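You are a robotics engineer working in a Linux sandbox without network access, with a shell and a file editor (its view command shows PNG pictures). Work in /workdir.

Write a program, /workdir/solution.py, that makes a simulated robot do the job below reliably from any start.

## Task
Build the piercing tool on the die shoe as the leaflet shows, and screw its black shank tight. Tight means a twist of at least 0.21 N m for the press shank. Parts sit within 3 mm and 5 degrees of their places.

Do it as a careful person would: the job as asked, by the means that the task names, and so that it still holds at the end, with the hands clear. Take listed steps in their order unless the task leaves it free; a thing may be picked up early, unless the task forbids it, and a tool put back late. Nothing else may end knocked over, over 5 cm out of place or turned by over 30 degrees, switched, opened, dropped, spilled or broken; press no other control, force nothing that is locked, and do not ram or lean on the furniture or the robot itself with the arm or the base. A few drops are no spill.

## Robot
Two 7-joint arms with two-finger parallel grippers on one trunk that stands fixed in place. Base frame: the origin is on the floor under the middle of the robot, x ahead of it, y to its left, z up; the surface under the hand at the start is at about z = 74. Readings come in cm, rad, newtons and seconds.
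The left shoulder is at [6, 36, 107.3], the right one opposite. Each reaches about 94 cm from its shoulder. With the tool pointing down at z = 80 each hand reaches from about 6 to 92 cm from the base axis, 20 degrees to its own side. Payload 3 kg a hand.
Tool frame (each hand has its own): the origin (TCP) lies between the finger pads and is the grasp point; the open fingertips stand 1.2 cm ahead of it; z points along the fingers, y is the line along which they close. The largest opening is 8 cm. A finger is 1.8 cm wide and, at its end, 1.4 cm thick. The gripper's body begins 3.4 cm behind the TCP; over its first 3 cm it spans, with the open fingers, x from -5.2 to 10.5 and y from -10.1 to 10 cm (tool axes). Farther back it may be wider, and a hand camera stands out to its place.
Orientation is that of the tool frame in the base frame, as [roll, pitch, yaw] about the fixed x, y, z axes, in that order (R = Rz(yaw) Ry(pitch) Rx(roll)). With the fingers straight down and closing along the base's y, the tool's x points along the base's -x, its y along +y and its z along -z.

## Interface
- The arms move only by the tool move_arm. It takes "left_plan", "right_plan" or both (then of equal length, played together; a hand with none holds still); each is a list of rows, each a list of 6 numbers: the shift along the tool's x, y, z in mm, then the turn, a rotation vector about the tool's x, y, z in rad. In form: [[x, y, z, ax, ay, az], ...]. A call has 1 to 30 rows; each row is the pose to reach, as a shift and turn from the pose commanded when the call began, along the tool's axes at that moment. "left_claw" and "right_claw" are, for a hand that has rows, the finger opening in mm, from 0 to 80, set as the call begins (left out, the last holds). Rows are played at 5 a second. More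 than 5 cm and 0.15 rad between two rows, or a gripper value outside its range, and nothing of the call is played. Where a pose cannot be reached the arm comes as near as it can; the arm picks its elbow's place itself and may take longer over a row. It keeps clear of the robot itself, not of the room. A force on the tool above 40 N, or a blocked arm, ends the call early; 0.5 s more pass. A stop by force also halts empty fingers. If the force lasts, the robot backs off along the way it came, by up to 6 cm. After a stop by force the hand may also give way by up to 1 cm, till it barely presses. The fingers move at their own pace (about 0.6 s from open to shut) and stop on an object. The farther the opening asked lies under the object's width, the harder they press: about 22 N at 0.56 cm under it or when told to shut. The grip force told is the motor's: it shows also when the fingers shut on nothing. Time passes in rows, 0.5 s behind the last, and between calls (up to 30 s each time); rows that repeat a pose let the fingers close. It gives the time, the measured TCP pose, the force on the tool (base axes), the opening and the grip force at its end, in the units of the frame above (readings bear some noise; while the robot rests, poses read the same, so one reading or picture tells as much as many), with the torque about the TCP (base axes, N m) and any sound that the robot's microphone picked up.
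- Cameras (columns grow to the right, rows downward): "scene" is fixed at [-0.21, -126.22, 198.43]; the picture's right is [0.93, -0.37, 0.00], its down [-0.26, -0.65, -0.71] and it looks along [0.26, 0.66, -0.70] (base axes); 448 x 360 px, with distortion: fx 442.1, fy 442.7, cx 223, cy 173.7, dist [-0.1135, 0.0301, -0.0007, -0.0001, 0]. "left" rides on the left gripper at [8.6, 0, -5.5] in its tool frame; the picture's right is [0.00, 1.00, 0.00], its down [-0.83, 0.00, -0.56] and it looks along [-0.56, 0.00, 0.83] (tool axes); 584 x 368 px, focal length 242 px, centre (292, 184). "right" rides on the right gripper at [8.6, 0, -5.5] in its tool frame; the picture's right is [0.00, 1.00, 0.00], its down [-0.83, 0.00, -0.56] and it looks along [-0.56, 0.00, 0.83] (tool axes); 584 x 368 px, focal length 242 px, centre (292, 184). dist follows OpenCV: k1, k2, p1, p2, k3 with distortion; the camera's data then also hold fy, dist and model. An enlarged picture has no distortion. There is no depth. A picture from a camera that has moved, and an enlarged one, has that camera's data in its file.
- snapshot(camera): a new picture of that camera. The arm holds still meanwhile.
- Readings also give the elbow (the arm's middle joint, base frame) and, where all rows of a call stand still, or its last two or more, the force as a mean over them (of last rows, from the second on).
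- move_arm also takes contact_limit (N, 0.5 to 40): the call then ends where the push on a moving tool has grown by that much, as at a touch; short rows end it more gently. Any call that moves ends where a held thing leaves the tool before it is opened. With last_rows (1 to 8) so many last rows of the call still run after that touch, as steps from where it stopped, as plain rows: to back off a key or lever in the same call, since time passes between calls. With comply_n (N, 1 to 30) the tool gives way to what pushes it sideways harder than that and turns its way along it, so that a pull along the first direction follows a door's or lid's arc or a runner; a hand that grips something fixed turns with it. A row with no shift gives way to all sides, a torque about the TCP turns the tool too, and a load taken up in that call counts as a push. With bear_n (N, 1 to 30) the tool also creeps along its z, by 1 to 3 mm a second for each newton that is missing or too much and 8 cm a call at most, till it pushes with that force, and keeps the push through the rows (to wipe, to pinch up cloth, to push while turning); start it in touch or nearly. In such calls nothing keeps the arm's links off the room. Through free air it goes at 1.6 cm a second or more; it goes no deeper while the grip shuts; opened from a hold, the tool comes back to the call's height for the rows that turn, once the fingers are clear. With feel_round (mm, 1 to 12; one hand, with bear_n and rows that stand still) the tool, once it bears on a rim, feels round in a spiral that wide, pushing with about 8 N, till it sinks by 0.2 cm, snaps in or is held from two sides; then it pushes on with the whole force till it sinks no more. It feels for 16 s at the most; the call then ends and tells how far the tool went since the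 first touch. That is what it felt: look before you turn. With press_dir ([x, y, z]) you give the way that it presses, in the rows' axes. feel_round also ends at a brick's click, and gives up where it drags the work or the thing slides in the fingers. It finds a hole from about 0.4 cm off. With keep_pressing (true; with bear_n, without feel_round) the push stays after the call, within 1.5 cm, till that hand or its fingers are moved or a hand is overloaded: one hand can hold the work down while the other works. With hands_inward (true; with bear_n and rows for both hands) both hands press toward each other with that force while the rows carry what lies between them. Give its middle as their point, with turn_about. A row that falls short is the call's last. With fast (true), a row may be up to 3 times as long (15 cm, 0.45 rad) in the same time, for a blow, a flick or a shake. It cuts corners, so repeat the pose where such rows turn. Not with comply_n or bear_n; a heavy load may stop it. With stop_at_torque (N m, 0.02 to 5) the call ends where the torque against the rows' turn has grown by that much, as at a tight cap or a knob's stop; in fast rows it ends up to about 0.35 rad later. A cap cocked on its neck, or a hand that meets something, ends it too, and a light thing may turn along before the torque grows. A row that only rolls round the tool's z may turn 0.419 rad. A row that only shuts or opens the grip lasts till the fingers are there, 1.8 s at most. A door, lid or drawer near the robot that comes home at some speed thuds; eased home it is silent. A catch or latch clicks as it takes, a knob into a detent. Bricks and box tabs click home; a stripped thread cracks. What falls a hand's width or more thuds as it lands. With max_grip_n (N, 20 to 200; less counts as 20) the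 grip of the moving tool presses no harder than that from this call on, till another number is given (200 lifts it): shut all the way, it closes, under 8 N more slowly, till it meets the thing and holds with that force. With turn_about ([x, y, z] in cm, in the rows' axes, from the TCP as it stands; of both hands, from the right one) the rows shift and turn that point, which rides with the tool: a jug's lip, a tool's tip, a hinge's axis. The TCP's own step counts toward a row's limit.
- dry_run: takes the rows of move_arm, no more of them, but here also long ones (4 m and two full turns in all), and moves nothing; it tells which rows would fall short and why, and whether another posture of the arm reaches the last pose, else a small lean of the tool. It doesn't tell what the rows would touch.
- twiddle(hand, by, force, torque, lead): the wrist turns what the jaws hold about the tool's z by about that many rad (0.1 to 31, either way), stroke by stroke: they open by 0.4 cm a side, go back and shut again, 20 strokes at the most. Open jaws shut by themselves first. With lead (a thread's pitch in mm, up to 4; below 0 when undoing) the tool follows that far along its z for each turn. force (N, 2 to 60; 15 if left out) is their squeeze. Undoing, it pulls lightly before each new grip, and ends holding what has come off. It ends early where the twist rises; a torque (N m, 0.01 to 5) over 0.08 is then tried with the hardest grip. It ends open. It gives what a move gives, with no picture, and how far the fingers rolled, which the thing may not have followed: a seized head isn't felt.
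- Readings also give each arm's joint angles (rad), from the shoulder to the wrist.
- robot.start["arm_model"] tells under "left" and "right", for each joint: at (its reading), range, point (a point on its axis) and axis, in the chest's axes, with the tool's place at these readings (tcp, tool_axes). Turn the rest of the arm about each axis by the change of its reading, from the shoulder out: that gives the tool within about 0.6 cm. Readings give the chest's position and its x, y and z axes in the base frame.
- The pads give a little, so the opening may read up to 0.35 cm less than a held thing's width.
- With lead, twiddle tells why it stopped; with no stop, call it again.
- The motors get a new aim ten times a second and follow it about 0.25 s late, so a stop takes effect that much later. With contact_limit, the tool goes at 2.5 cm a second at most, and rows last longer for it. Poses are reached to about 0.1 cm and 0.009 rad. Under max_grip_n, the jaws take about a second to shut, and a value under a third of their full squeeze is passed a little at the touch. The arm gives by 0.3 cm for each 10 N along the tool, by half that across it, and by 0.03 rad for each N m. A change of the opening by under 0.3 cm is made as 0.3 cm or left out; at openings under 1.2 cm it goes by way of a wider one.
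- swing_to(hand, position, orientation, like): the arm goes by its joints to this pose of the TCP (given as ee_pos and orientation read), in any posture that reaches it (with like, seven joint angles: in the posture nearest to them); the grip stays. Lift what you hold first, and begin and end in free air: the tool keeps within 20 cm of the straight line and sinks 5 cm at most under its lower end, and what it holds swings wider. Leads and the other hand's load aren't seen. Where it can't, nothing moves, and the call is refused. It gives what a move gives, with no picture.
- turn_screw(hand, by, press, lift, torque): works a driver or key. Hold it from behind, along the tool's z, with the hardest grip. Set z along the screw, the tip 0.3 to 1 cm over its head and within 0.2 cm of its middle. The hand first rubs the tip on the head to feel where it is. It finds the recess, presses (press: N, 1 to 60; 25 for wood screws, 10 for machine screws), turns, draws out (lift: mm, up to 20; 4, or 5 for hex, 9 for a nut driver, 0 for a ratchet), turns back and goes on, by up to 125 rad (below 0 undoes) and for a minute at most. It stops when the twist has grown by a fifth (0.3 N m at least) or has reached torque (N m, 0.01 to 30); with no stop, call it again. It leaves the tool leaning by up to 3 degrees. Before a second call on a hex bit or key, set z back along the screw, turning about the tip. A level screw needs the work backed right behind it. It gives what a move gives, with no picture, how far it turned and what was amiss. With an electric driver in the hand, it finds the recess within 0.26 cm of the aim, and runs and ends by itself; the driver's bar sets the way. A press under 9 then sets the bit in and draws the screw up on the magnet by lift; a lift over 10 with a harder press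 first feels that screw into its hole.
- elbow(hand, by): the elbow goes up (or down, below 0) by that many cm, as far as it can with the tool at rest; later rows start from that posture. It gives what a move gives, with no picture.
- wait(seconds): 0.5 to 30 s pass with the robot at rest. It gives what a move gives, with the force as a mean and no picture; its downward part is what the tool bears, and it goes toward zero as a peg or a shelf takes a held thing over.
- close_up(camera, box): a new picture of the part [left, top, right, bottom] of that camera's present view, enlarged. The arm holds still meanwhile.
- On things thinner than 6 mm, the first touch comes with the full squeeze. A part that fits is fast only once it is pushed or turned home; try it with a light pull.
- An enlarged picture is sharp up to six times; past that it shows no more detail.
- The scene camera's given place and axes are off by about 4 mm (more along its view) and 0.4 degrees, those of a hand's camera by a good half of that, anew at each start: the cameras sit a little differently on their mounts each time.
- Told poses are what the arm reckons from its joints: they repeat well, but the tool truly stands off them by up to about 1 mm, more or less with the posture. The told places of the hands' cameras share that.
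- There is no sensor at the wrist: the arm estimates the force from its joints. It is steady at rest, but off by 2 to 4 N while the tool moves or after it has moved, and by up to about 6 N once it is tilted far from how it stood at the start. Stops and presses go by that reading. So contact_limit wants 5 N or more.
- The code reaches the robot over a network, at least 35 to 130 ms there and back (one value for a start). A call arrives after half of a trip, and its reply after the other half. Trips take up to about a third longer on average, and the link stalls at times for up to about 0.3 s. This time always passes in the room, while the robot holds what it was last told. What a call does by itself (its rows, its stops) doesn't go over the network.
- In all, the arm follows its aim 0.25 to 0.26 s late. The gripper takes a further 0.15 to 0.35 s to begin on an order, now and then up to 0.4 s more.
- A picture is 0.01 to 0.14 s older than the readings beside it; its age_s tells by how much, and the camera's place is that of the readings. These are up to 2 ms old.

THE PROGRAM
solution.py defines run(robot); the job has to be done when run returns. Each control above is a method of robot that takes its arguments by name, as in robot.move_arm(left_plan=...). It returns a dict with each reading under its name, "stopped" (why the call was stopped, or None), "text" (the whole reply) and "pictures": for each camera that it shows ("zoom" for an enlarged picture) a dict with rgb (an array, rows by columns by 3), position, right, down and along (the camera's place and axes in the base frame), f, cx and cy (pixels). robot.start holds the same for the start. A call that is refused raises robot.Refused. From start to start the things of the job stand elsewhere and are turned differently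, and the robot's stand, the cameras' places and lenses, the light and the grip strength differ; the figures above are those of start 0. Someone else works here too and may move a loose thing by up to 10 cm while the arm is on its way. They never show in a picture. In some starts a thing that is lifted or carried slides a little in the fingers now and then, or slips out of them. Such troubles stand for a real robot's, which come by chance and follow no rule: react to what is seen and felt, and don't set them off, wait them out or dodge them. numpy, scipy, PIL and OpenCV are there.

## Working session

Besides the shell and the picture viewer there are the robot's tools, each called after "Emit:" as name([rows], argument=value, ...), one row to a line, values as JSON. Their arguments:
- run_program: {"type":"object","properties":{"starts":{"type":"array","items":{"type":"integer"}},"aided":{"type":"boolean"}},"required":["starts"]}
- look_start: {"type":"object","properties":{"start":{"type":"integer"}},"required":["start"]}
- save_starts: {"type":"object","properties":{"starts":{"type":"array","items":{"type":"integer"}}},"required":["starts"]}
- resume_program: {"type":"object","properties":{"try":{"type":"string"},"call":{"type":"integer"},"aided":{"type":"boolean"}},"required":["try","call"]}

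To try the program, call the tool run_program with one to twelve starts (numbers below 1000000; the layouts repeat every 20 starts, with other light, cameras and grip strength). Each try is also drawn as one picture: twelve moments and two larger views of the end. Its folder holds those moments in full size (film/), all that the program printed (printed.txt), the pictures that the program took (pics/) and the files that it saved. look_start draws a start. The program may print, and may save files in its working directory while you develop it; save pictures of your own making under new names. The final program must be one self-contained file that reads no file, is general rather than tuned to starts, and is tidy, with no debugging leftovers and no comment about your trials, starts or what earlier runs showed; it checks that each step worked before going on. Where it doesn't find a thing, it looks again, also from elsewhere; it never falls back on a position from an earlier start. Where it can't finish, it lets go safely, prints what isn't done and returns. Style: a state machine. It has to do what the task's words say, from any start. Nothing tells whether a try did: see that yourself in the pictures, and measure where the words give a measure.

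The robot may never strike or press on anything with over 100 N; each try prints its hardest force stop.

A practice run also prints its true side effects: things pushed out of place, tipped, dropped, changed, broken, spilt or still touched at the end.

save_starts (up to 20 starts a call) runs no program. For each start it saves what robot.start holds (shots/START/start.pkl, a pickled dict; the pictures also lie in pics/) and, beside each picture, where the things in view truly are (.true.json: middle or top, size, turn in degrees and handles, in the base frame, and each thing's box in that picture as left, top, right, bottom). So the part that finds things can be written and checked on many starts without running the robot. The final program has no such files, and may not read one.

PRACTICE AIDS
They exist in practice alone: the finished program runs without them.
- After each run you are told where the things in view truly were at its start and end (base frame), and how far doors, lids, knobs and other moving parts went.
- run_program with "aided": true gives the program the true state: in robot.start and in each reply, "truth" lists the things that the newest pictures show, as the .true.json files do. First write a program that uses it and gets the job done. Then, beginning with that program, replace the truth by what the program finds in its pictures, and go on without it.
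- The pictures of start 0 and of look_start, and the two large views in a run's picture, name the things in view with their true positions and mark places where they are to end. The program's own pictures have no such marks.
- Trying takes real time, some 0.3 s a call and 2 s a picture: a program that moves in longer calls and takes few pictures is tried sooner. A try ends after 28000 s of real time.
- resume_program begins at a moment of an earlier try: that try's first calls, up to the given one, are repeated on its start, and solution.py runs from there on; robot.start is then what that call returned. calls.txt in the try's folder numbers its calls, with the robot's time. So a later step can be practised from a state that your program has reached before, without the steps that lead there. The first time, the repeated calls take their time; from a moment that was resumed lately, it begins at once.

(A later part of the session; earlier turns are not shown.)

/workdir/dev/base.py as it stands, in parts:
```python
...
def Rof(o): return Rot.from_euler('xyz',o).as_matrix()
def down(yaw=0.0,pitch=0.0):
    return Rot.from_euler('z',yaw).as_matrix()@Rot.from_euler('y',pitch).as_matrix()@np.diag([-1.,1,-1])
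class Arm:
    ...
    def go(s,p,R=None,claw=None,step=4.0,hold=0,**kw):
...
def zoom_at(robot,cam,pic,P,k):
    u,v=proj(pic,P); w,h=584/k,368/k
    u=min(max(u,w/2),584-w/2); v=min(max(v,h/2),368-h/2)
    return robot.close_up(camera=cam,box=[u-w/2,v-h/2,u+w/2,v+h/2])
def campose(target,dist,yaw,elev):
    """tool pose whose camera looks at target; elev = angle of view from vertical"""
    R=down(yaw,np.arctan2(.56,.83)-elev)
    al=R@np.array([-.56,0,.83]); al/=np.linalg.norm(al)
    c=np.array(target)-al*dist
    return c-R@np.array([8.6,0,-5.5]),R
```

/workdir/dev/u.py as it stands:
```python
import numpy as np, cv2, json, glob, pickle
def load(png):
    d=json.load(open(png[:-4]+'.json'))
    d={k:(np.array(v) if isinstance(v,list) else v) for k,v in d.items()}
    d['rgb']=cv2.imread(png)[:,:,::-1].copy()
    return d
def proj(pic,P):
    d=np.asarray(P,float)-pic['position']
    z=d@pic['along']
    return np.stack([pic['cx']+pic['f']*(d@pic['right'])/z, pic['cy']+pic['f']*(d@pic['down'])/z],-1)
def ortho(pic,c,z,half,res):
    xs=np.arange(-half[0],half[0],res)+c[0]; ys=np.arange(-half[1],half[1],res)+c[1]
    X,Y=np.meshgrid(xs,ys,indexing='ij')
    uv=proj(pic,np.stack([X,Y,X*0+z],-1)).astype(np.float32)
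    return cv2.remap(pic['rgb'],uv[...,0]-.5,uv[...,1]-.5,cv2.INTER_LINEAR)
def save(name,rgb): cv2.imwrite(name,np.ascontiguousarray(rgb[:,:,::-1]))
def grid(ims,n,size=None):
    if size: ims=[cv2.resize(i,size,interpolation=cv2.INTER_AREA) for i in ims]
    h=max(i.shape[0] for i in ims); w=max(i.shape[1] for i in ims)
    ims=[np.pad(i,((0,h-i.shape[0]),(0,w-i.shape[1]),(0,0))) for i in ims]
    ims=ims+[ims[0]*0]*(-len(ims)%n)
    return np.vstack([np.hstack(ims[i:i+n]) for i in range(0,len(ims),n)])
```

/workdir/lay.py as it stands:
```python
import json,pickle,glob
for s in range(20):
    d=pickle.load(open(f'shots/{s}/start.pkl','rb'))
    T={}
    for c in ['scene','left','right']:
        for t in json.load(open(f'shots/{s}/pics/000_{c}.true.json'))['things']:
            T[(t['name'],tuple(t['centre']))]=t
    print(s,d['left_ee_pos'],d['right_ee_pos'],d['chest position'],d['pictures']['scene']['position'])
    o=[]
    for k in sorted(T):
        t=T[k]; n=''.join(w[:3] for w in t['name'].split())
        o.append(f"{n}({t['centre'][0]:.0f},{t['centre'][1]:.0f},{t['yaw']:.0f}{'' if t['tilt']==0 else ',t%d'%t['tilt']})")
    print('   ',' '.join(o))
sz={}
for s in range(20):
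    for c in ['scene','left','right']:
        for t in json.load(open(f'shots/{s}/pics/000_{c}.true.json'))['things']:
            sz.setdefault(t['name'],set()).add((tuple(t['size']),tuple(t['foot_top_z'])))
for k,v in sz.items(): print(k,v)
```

View /workdir/pics/m.png

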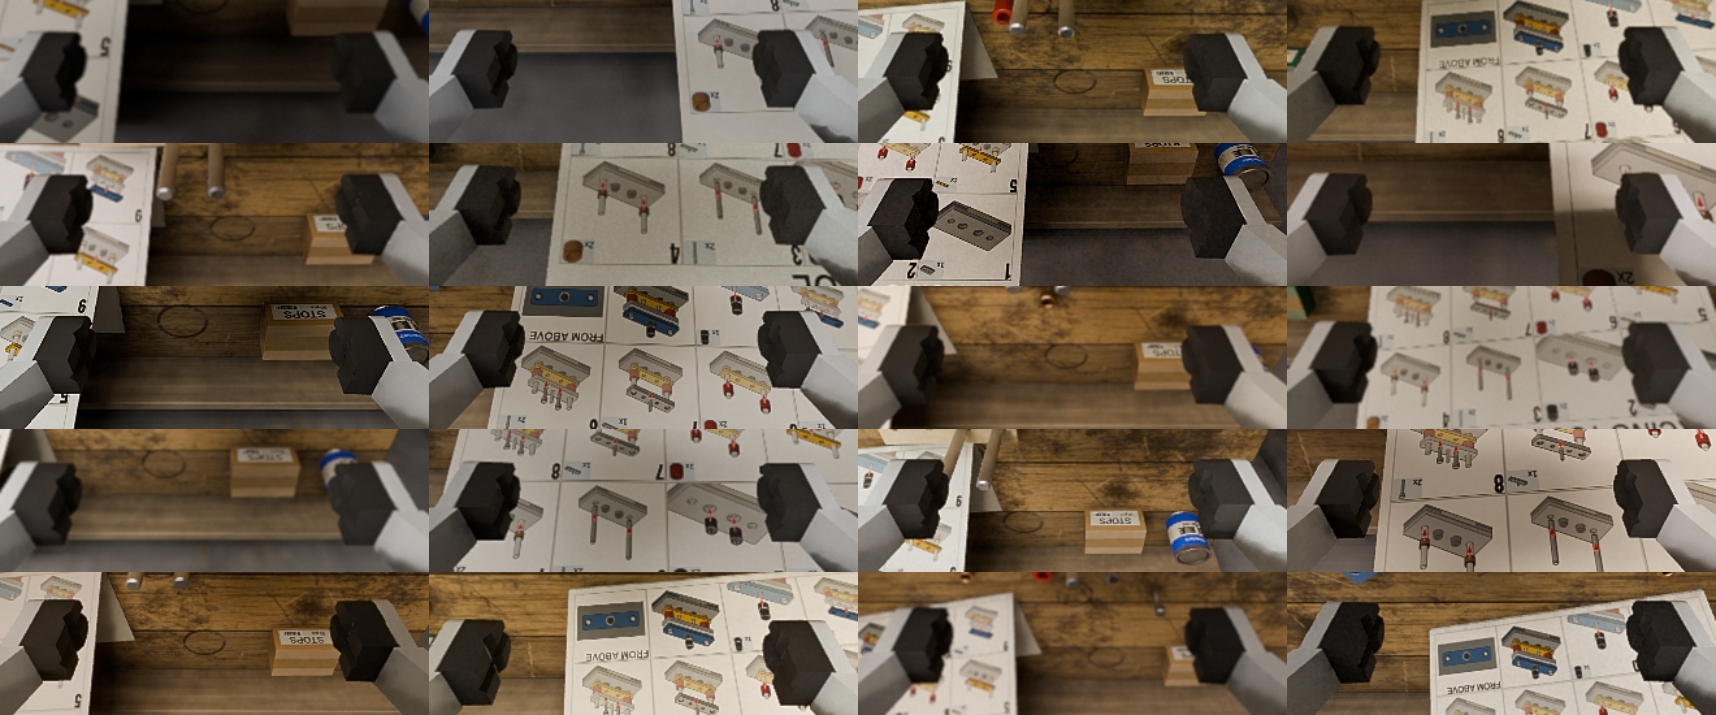

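```bash
cd /workdir; cat > t.py <<'E'
import sys,re; sys.path.insert(0,'dev')
from u import *
from scipy.spatial.transform import Rotation as Rot
txt=open('runs/004_start0/printed.txt').read()
P=[np.array(eval(x)) for x in re.findall(r'right_ee_pos: (.*)',txt)]
O=[np.array(eval(x)) for x in re.findall(r'right_orientation: (.*)',txt)]
f=sorted(glob.glob('runs/004_start0/pics/*_right.png'))[1:]
for p,o,x in zip(P,O,f):
    pic=load(x); R=Rot.from_euler('xyz',o).as_matrix()
    print(x[-13:],p,o,np.round(R.T@(pic['position']-p),2),np.round(R.T@pic['along'],3),np.round(R.T@pic['right'],3))
z=sorted(glob.glob('runs/004_start0/pics/*_zoom.png'))[12:]
ims=[ortho(load(z[3]),(42,-15),76.8,(2.5,11),.015),ortho(load(z[4]),(35.8,-40),75.4,(5,11),.015)]
save('pics/m.png',np.vstack(ims))
E
python3 t.py
```

```text
017_right.png [ 29.55 -13.68  89.72] [-3.14   0.009  1.941] [ 8.65 -0.02 -5.34] [-0.564 -0.     0.826] [-0.  1.  0.]
021_right.png [ 26.48 -18.2   89.74] [ 3.138  0.007 -3.14 ] [ 8.64  0.09 -5.34] [-0.562 -0.002  0.827] [-0.001  1.     0.002]
024_right.png [ 29.64 -22.81  89.79] [ 3.141e+00  3.000e-03 -1.941e+00] [ 8.5   0.12 -5.32] [-0.563 -0.001  0.827] [-0.001  1.     0.001]
028_right.png [ 37.05 -15.05  91.19] [-3.138  0.005  3.14 ] [ 8.64  0.08 -5.36] [-0.563 -0.001  0.827] [-0.     1.     0.002]
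031_right.png [ 31.04 -40.04  91.06] [-3.142e+00 -2.000e-03 -3.142e+00] [ 8.58  0.07 -5.33] [-0.562 -0.001  0.827] [0.001 1.    0.001]
035_right.png [ 49.78 -43.82  88.97] [-3.140e+00  3.000e-03  3.142e+00] [ 8.62  0.13 -5.31] [-0.564 -0.002  0.826] [-0.001  1.     0.002]
038_right.png [26.04 -6.53 91.48] [-3.138  0.005  3.142] [ 8.65  0.1  -5.3 ] [-0.563 -0.001  0.827] [-0.     1.     0.001]
042_right.png [ 21.66 -15.51  89.61] [-3.14   0.007  3.142] [ 8.64  0.1  -5.35] [-0.562 -0.002  0.827] [-0.     1.     0.002]
```

View /workdir/pics/m.png

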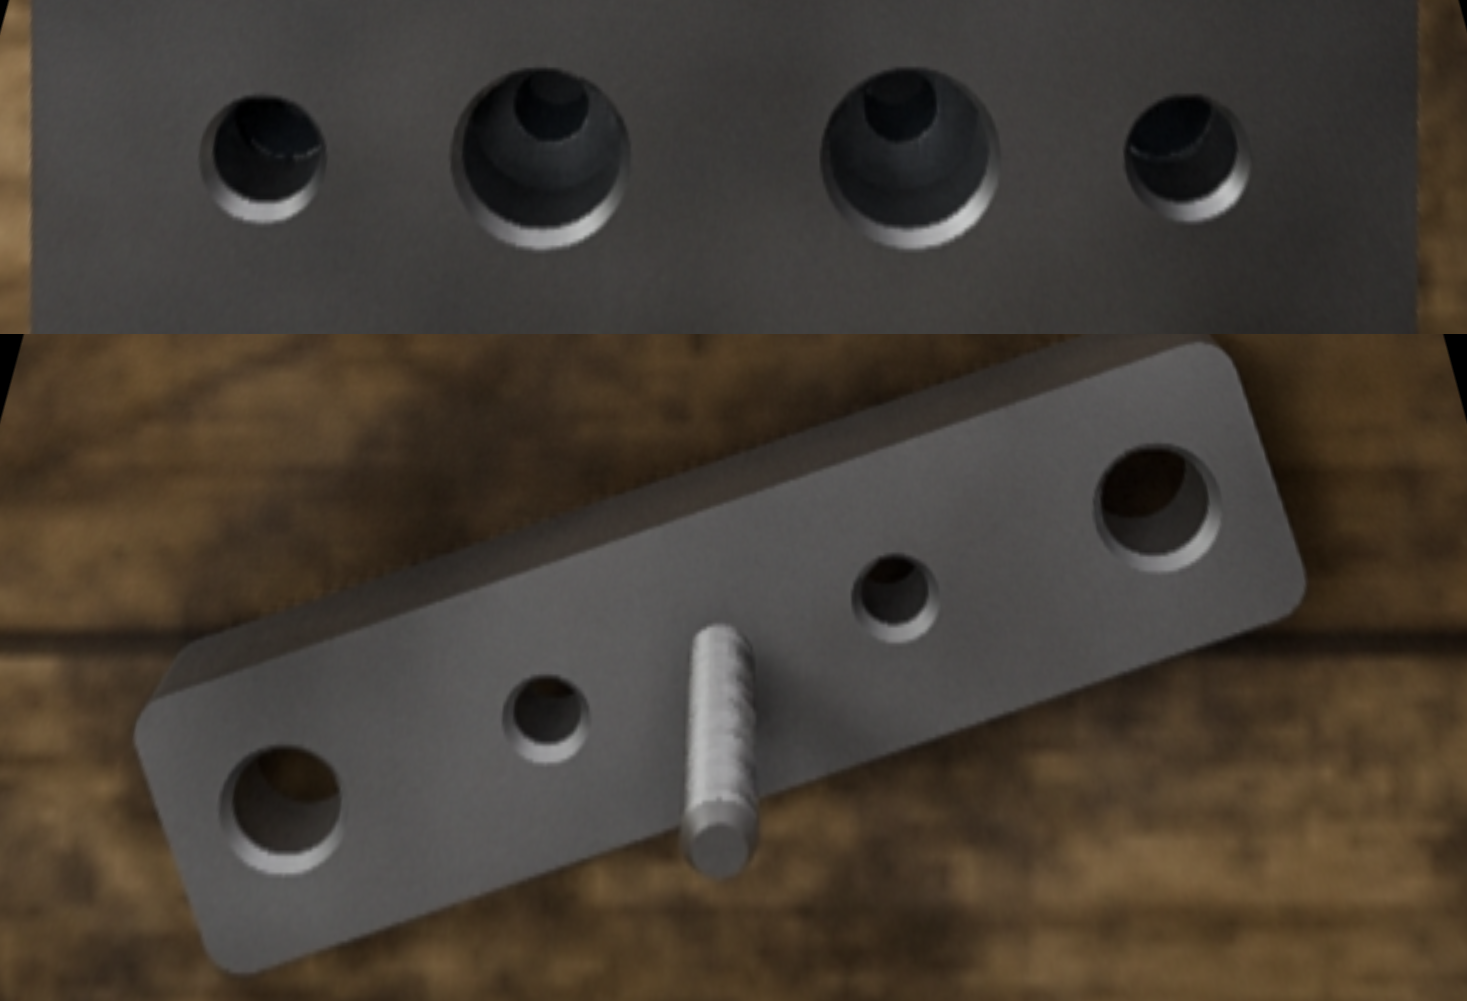

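```bash
cd /workdir; cat dev/base.py > solution.py; cat >> solution.py <<'E'
def run(robot):
    r=Arm(robot,'right'); l=Arm(robot,'left')
    r.go([48,-15,108],down(0),hold=1)
    p,R=campose([48,-15,114],45,-np.pi/2,np.pi/2)
    o=l.go([50,35,115])
    o=l.go(p,R,hold=2); print(o['text'][-600:])
    for yaw,claw in ((0,80),(np.pi/2,80),(np.pi/2,20),(-np.pi/2,40)):
        o=r.go([48,-15,108],down(yaw),claw=claw,hold=3)
        pic=robot.snapshot(camera='left')['pictures']['left']
        zoom_at(robot,'left',pic,[48,-15,114],2.5)
        zoom_at(robot,'left',pic,[48,-15,110],6)
    o=r.go([48,-15,108],down(0),claw=80,hold=3)
    robot.close_up(camera='right',box=[120,235,230,305])
E
```

```text
(no output)
```

Emit:
run_program(starts=[9])

```text
start 9: the program ran to its end; ended at 24 s after 21 calls; force stops 0; side effects: none; picture: runs/005_start9/film.png
truly, at the start (base frame, cm): guide pillar middle [65.8, 27.2, 80.8], turned -81.0 degrees; die button middle [70.4, 1.1, 75.2], turned 80.0 degrees; bronze pillar collar middle [77.1, 4.7, 74.8], turned -131.0 degrees; red rubber spring middle [75.2, 17.7, 75.5], turned -164.0 degrees; piercing punch middle [80.4, 36.8, 77.1], turned 41.0 degrees; guide pillar middle [66.6, 22.5, 80.8], turned -81.0 degrees; die button middle [52.2, 5.2, 75.2], turned 80.0 degrees; bronze pillar collar middle [57.2, 17.3, 74.8], turned 177.0 degrees; red rubber spring middle [48.4, 18.3, 75.5], turned -94.0 degrees; piercing punch middle [49.5, 34.7, 77.1], turned 74.0 degrees; yellow stripper plate middle [51.0, -15.7, 74.5], turned 107.0 degrees; punch plate middle [55.8, -41.1, 76.6], turned 118.0 degrees; blue top plate middle [73.0, -31.8, 74.6], turned 126.0 degrees; press shank middle [54.0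, -28.5, 75.4], turned -179.0 degrees; die shoe middle [62.0, -5.0, 75.4], turned -90.0 degrees; pillar block middle [67.0, 20.1, 75.7], turned -81.0 degrees
truly, at the end (base frame, cm): guide pillar middle [65.8, 27.2, 80.8], turned -81.0 degrees; die button middle [70.4, 1.1, 75.2], turned 80.0 degrees; bronze pillar collar middle [77.1, 4.7, 74.8], turned -131.0 degrees; red rubber spring middle [75.2, 17.7, 75.5], turned -164.0 degrees; piercing punch middle [80.4, 36.8, 77.1], turned 41.0 degrees; guide pillar middle [66.6, 22.5, 80.8], turned -81.0 degrees; die button middle [52.2, 5.2, 75.2], turned 80.0 degrees; bronze pillar collar middle [57.2, 17.3, 74.8], turned 177.0 degrees; red rubber spring middle [48.4, 18.3, 75.5], turned -94.0 degrees; piercing punch middle [49.5, 34.7, 77.1], turned 74.0 degrees; yellow stripper plate middle [51.0, -15.7, 74.5], turned 107.0 degrees; punch plate middle [55.8, -41.1, 76.6], turned 118.0 degrees; blue top plate middle [73.0, -31.8, 74.6], turned 126.0 degrees; press shank middle [54.0, -28.5, 75.4], turned -179.0 degrees; die shoe middle [62.0, -5.0, 75.4], turned -90.0 degrees
: 0.1
left_joint angles: [0.74, -0.525, -0.62, 2.414, 0.759, 1.11, -1.74]
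left_elbow: [1.79, 46.31, 138.01]
right_ee_pos: [47.98, -15.01, 107.97]
right_orientation: [3.14, 0.0, 3.14]
right_ft_force: [0.9, 0.3, 0.9]
right_mean force: [0.79, 0.42, 1.07]
right_torque: [0.24, 0.11, 0.08]
right_opening: 7.99
right_gripper_force: 0.0
right_joint angles: [0.325, -0.243, 0.131, 2.313, 0.037, 1.068, 0.438]
right_elbow: [5.99, -34.88, 139.91]
left joints allow a turn about the tool's z of: [2.967, -3.84]
chest position: [-0.01, 0.0, 107.28]
chest axes: [[1.0, 0.0, 0.0], [0.0, 1.0, 0.0], [0.0, 0.0, 1.0]]
```

```bash
cd /workdir; cat > t.py <<'E'
import sys,re; sys.path.insert(0,'dev')
from u import *
z=sorted(glob.glob('runs/005_start9/pics/*_zoom.png'))
ims=[]
for i in (0,2,4,6):
    pic=load(z[i])
    xs=np.arange(-14,14,.035); zs=np.arange(16,-3,-.035)
    Z,X=np.meshgrid(zs,xs,indexing='ij')
    uv=proj(pic,np.stack([48+X,X*0-15,108+Z],-1)).astype(np.float32)
    im=cv2.remap(pic['rgb'],uv[...,0]-.5,uv[...,1]-.5,cv2.INTER_LINEAR)
    for x in range(-14,14,2): cv2.line(im,(int((x+14)/.035),0),(int((x+14)/.035),900),(255,0,0) if x==0 else (0,200,0),1); cv2.putText(im,str(x),(int((x+14)/.035)+2,12),0,.4,(255,255,0))
    for y in range(-2,16,2): cv2.line(im,(0,int((16-y)/.035)),(900,int((16-y)/.035)),(255,0,0) if y==0 else (0,200,0),1); cv2.putText(im,str(y),(0,int((16-y)/.035)-2),0,.4,(255,255,0))
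    ims.append(im)
save('pics/m.png',grid(ims,2))
save('pics/m2.png',grid([load(z[i])['rgb'][::-1,::-1] for i in (1,3,5,8)],2))
E
python3 t.py
```

```text
(no output)
```

View /workdir/pics/m.png

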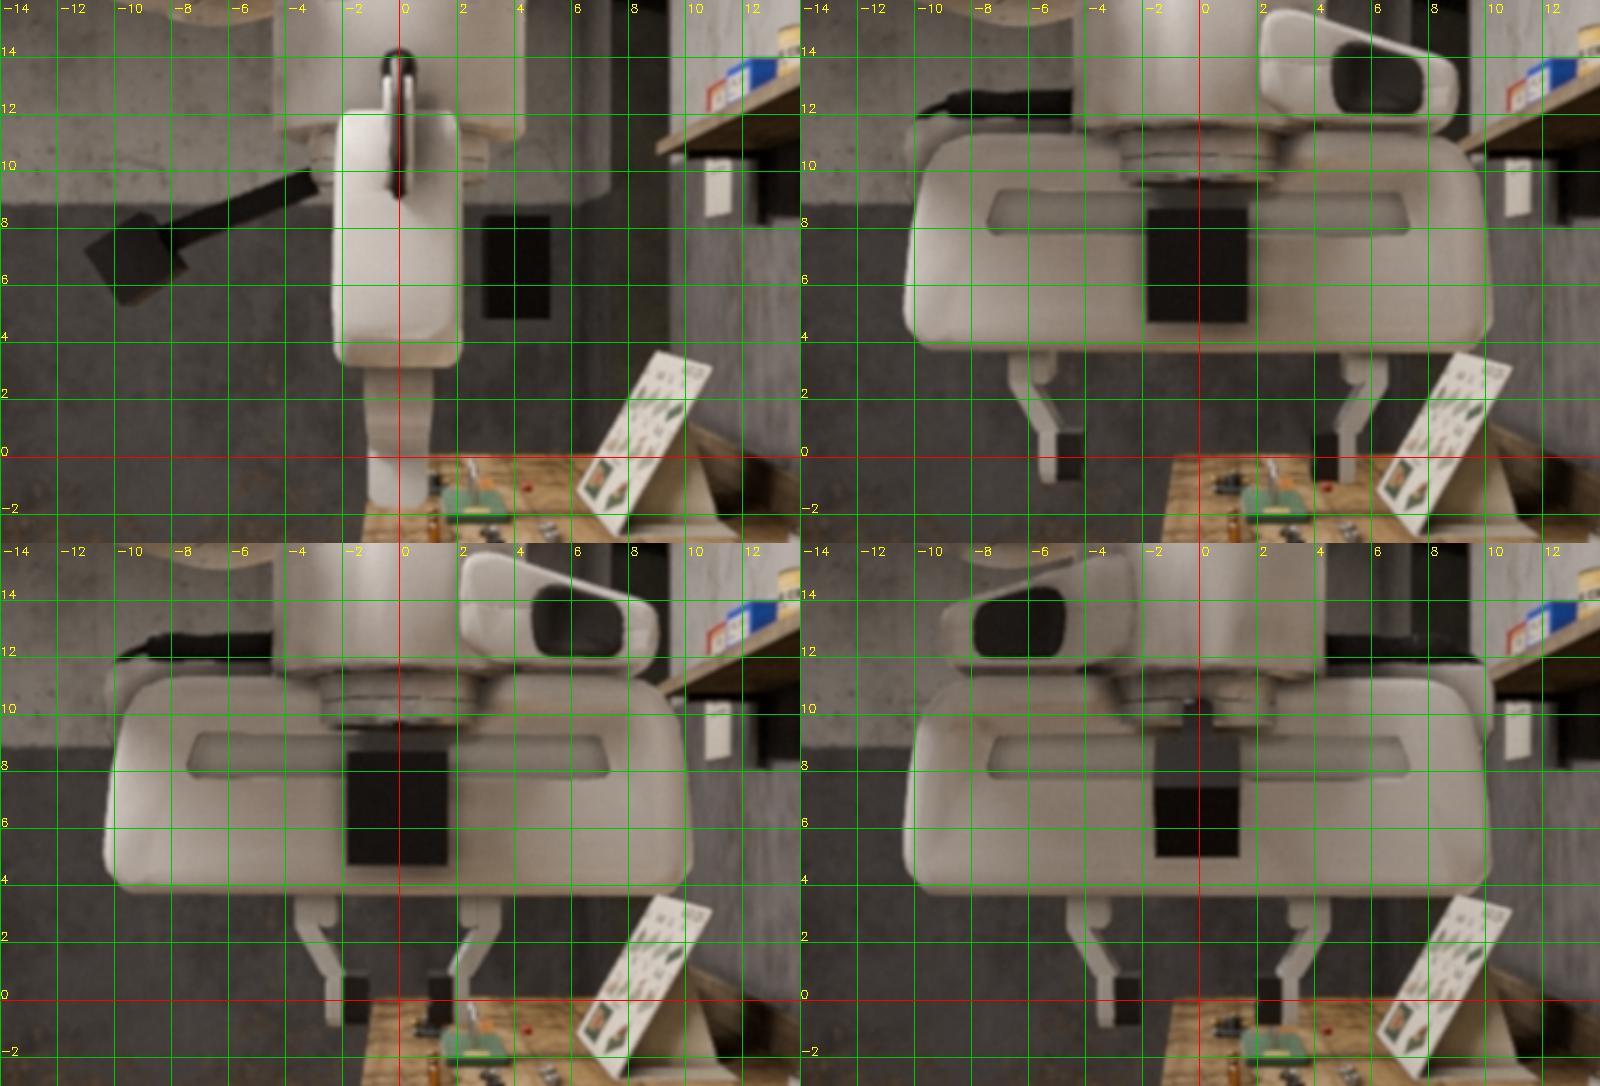

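View /workdir/pics/m2.png

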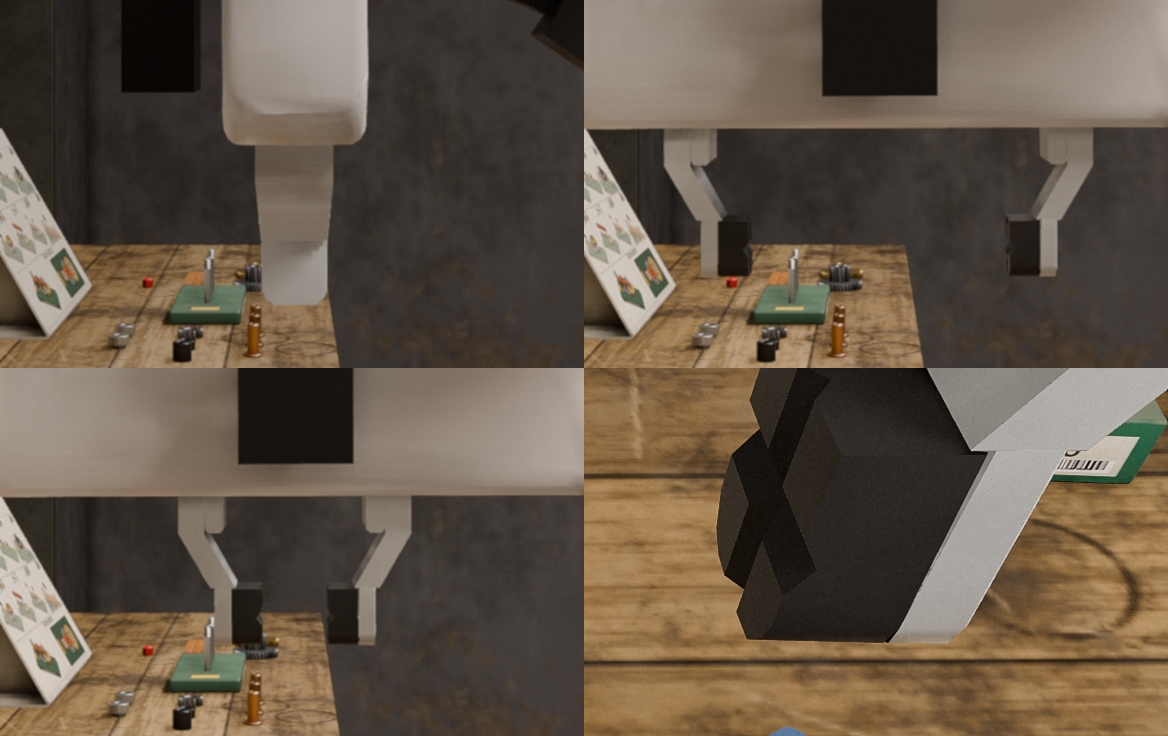

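```bash
cd /workdir
cat dev/base.py > solution.py; cat >> solution.py <<'E'
LOG=[]
def shot(robot,a,pts,pad=1.6,tag=''):
    o=a.last
    R=Rof(o[a.side+'_orientation']); p=np.array(o[a.side+'_ee_pos'])
    pic=dict(position=p+R@[8.6,0,-5.45],right=R@[0,1,0],down=R@[-.827,0,-.562],along=R@[-.562,0,.827],f=242.2,cx=292,cy=184)
    pts=np.array(pts,float)
    P=np.concatenate([pts+d for d in np.r_[np.eye(3),-np.eye(3)]*pad])
    uv=proj(pic,P); lo=uv.min(0); hi=uv.max(0)
    o=robot.close_up(camera=a.side,box=[float(max(lo[0],0)),float(max(lo[1],0)),float(min(hi[0],584)),float(min(hi[1],368))])
    LOG.append(dict(tag=tag,side=a.side,pic=o['pictures']['zoom'],read={k:v for k,v in a.last.items() if k!='pictures'},keys=list(o.keys()),text=o['text'],box=(lo,hi)))
def run(robot):
    r=Arm(robot,'right'); l=Arm(robot,'left')
    S=np.array([62,-5,76.8])
    out=[]
    for a,b,sg in ((r,l,-1),(l,r,1)):
        b.go([45,-sg*42,110],down(0))
        a.go([55,sg*15,105],down(0))
        for yaw,pitch,h in ((0,0,14),(-1.4,0,14),(0,0,14),(1.4,0,14),(0,0,14),(0,0,7),(0,0.6,14),(0,-0.3,14),(0,0,26)):
            a.last=a.go(S+[0,0,h],down(yaw,pitch),hold=3)
            out.append((a.side,yaw,pitch,h,a.last[a.side+'_ee_pos'],a.last[a.side+'_orientation']))
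            for s in (-1,1):
                shot(robot,a,[S+[0,s*2.8,0],S+[0,s*7,0]],tag='shoe')
        if a is r:
            a.last=a.go(S+[0,0,14],down(0),hold=0)
            for k in range(4):
                o=robot.wait(seconds=0.5); out.append(('wait',o['right_ee_pos'],o['right_orientation'],o['right_ft_force']))
            for k in range(6):
                o=a.go(a.p+[0.03,0,0],hold=1); out.append(('step',a.p.round(2).tolist(),o['right_ee_pos'],o['right_orientation']))
            for k in range(6):
                o=a.go(a.p+[0,-0.03,0],hold=1); out.append(('step',a.p.round(2).tolist(),o['right_ee_pos'],o['right_orientation']))
            parts=[('yellow',[51,-15.7,75],107),('punchplate',[55.8,-41.1,75.4],118),('blue',[73,-31.8,75.2],126),('shank',[54,-28.5,75.4],None)]
        else:
            parts=[('button',[52.2,5.2,75.2],None),('collar',[57.2,17.3,74.8],None),('spring',[48.4,18.3,75.5],None),('punch',[49.5,34.7,77.1],None),('pillar',[65.8,27.2,86],None),('block',[67,20.1,77.4],-81)]
        for n,P,yw in parts:
            P=np.array(P,float)
            for yaw,pitch in ((0,0.45),(0,-0.2),(1.3,-0.2)):
                R=down(yaw,pitch); p,R=campose(P,20 if n not in('collar','block','spring') else 26,yaw,0.595-pitch)
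                a.go([a.p[0],a.p[1],max(a.p[2],95)]); a.go([p[0],p[1],max(p[2],95)],R)
                a.last=a.go(p,R,hold=3)
                if yw is None: shot(robot,a,[P],pad=3.6 if n=='punch' else 2.3,tag=n)
                else:
                    d=np.array([np.cos(np.radians(yw)),np.sin(np.radians(yw)),0])
                    for s in (-1,1): shot(robot,a,[P,P+s*8*d],pad=2.5,tag=n)
        a.go([a.p[0],a.p[1],105],down(0))
    pickle.dump(LOG,open('log.pkl','wb'))
    open('out.txt','w').write('\n'.join(map(str,out)))
E
```

```text
(no output)
```

Emit:
run_program(starts=[9])

```text
start 9: the program ran to its end; ended at 236 s after 209 calls; force stops 0; side effects: none; picture: runs/006_start9/film.png
truly, at the start (base frame, cm): guide pillar middle [65.8, 27.2, 80.8], turned -81.0 degrees; die button middle [70.4, 1.1, 75.2], turned 80.0 degrees; bronze pillar collar middle [77.1, 4.7, 74.8], turned -131.0 degrees; red rubber spring middle [75.2, 17.7, 75.5], turned -164.0 degrees; piercing punch middle [80.4, 36.8, 77.1], turned 41.0 degrees; guide pillar middle [66.6, 22.5, 80.8], turned -81.0 degrees; die button middle [52.2, 5.2, 75.2], turned 80.0 degrees; bronze pillar collar middle [57.2, 17.3, 74.8], turned 177.0 degrees; red rubber spring middle [48.4, 18.3, 75.5], turned -94.0 degrees; piercing punch middle [49.5, 34.7, 77.1], turned 74.0 degrees; yellow stripper plate middle [51.0, -15.7, 74.5], turned 107.0 degrees; punch plate middle [55.8, -41.1, 76.6], turned 118.0 degrees; blue top plate middle [73.0, -31.8, 74.6], turned 126.0 degrees; press shank middle [54.0, -28.5, 75.4], turned -179.0 degrees; die shoe middle [62.0, -5.0, 75.4], turned -90.0 degrees; pillar block middle [67.0, 20.1, 75.7], turned -81.0 degrees
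truly, at the end (base frame, cm): guide pillar middle [65.8, 27.2, 80.8], turned -81.0 degrees; die button middle [70.4, 1.1, 75.2], turned 80.0 degrees; bronze pillar collar middle [77.1, 4.7, 74.8], turned -131.0 degrees; red rubber spring middle [75.2, 17.7, 75.5], turned -164.0 degrees; piercing punch middle [80.4, 36.8, 77.1], turned 41.0 degrees; guide pillar middle [66.6, 22.5, 80.8], turned -81.0 degrees; die button middle [52.2, 5.2, 75.2], turned 80.0 degrees; bronze pillar collar middle [57.2, 17.3, 74.8], turned 177.0 degrees; red rubber spring middle [48.4, 18.3, 75.5], turned -94.0 degrees; piercing punch middle [49.5, 34.7, 77.1], turned 74.0 degrees; yellow stripper plate middle [51.0, -15.7, 74.5], turned 107.0 degrees; punch plate middle [55.8, -41.1, 76.6], turned 118.0 degrees; blue top plate middle [73.0, -31.8, 74.6], turned 126.0 degrees; press shank middle [54.0, -28.5, 75.4], turned -179.0 degrees; pillar block middle [67.0, 20.1, 75.7], turned -81.0 degrees; die shoe middle [62.0, -5.0, 75.4], turned -90.0 degrees
```

```bash
cd /workdir; ls runs/006_start9; cat runs/006_start9/out.txt; cat > t.py <<'E'
import sys,re; sys.path.insert(0,'dev')
from u import *
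L=pickle.load(open('runs/006_start9/log.pkl','rb'))
print(L[0]['keys'],L[0]['text'],[ (l['pic']['rgb'].shape[:2],round(l['pic']['f'])) for l in L[:8]], L[0]['box'])
save('pics/m.png',grid([l['pic']['rgb'] for l in L if l['tag'] in('button','collar','spring','punch','pillar','shank')],6,(292,184)))
E
python3 t.py
```

```text
calls.txt
film
film.png
log.pkl
out.txt
pics
printed.txt
solution.py
('right', 0, 0, 14, [61.98, -4.96, 90.81], [-3.142, 0.0, 3.138])
('right', -1.4, 0, 14, [62.01, -4.98, 90.85], [3.138, -0.004, 1.746])
('right', 0, 0, 14, [62.03, -4.98, 90.81], [3.14, 0.002, -3.14])
('right', 1.4, 0, 14, [62.01, -4.92, 90.81], [-3.138, 0.0, -1.742])
('right', 0, 0, 14, [62.02, -4.97, 90.82], [3.138, 0.002, -3.138])
('right', 0, 0, 7, [61.95, -4.94, 83.77], [3.138, 0.002, -3.136])
('right', 0, 0.6, 14, [62.0, -5.0, 90.78], [3.142, -0.597, -3.14])
('right', 0, -0.3, 14, [62.03, -4.99, 90.77], [-3.14, 0.302, -3.138])
('right', 0, 0, 26, [61.99, -4.96, 102.83], [-3.142, 0.004, -3.138])
('wait', [61.97, -4.95, 90.79], [-3.14, 0.004, -3.138], [0.5, -1.2, 0.8])
('wait', [61.97, -4.95, 90.78], [-3.142, 0.004, -3.138], [0.5, -1.3, 0.8])
('wait', [61.97, -4.95, 90.78], [-3.142, 0.004, -3.138], [0.4, -1.2, 0.8])
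('wait', [61.97, -4.95, 90.78], [-3.14, 0.004, -3.138], [0.4, -1.3, 0.8])
('step', [62.03, -5.0, 90.8], [61.97, -4.95, 90.79], [-3.14, 0.004, -3.138])
('step', [62.06, -5.0, 90.8], [61.97, -4.95, 90.78], [-3.14, 0.004, -3.138])
('step', [62.09, -5.0, 90.8], [62.14, -5.0, 90.77], [-3.14, 0.004, -3.138])
('step', [62.12, -5.0, 90.8], [62.14, -5.0, 90.78], [-3.142, 0.004, -3.138])
('step', [62.15, -5.0, 90.8], [62.14, -5.0, 90.77], [-3.14, 0.004, -3.138])
('step', [62.18, -5.0, 90.8], [62.13, -5.0, 90.77], [-3.14, 0.004, -3.138])
('step', [62.18, -5.03, 90.8], [62.13, -5.0, 90.77], [-3.14, 0.004, -3.138])
('step', [62.18, -5.06, 90.8], [62.21, -5.09, 90.79], [-3.142, 0.004, -3.138])
('step', [62.18, -5.09, 90.8], [62.21, -5.08, 90.79], [-3.14, 0.004, -3.138])
('step', [62.18, -5.12, 90.8], [62.21, -5.08, 90.79], [-3.14, 0.004, -3.138])
('step', [62.18, -5.15, 90.8], [62.21, -5.08, 90.79], [-3.142, 0.004, -3.138])
('step', [62.18, -5.18, 90.8], [62.18, -5.21, 90.79], [-3.142, 0.004, -3.138])
('left', 0, 0, 14, [62.04, -4.98, 90.79], [3.142, 0.0, -3.141])
('left', -1.4, 0, 14, [61.99, -5.01, 90.84], [-3.138, 0.004, 1.744])
('left', 0, 0, 14, [62.0, -4.98, 90.8], [-3.14, -0.003, 3.138])
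('left', 1.4, 0, 14, [62.02, -5.03, 90.85], [-3.14, 0.0, -1.743])
('left', 0, 0, 14, [62.02, -4.97, 90.86], [-3.14, 0.002, -3.141])
('left', 0, 0, 7, [62.0, -5.02, 83.8], [-3.14, 0.002, -3.141])
('left', 0, 0.6, 14, [61.99, -4.99, 90.84], [-3.141, -0.598, 3.14])
('left', 0, -0.3, 14, [61.97, -5.05, 90.75], [3.14, 0.302, 3.142])
('left', 0, 0, 26, [61.97, -4.97, 102.83], [-3.138, 0.0, -3.14])['stopped', 'text', '6.83 times; it has an f, cx and cy of its own', 'pictures'] 6.83 times; it has an f, cx and cy of its own [((368, 584), 1654), ((368, 584), 1652), ((368, 584), 1440), ((368, 584), 855), ((368, 584), 1647), ((368, 584), 1650), ((368, 584), 845), ((368, 584), 1433)] (array([192.06109941, 122.10844455]), array([277.59256712, 156.7074939 ]))
```

```bash
cd /workdir; cat > t.py <<'E'
import sys,re; sys.path.insert(0,'dev')
from u import *
L=pickle.load(open('runs/006_start9/log.pkl','rb'))
save('pics/m.png',grid([l['pic']['rgb'][:,100:484] for l in L if l['tag'] in('button','collar','spring','punch','pillar','shank')],6,(300,288)))
save('pics/m2.png',grid([l['pic']['rgb'] for l in L if l['tag'] in('yellow','blue','punchplate','block')][::2],4,(438,276)))
E
python3 t.py
```

```text
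(no output)
```

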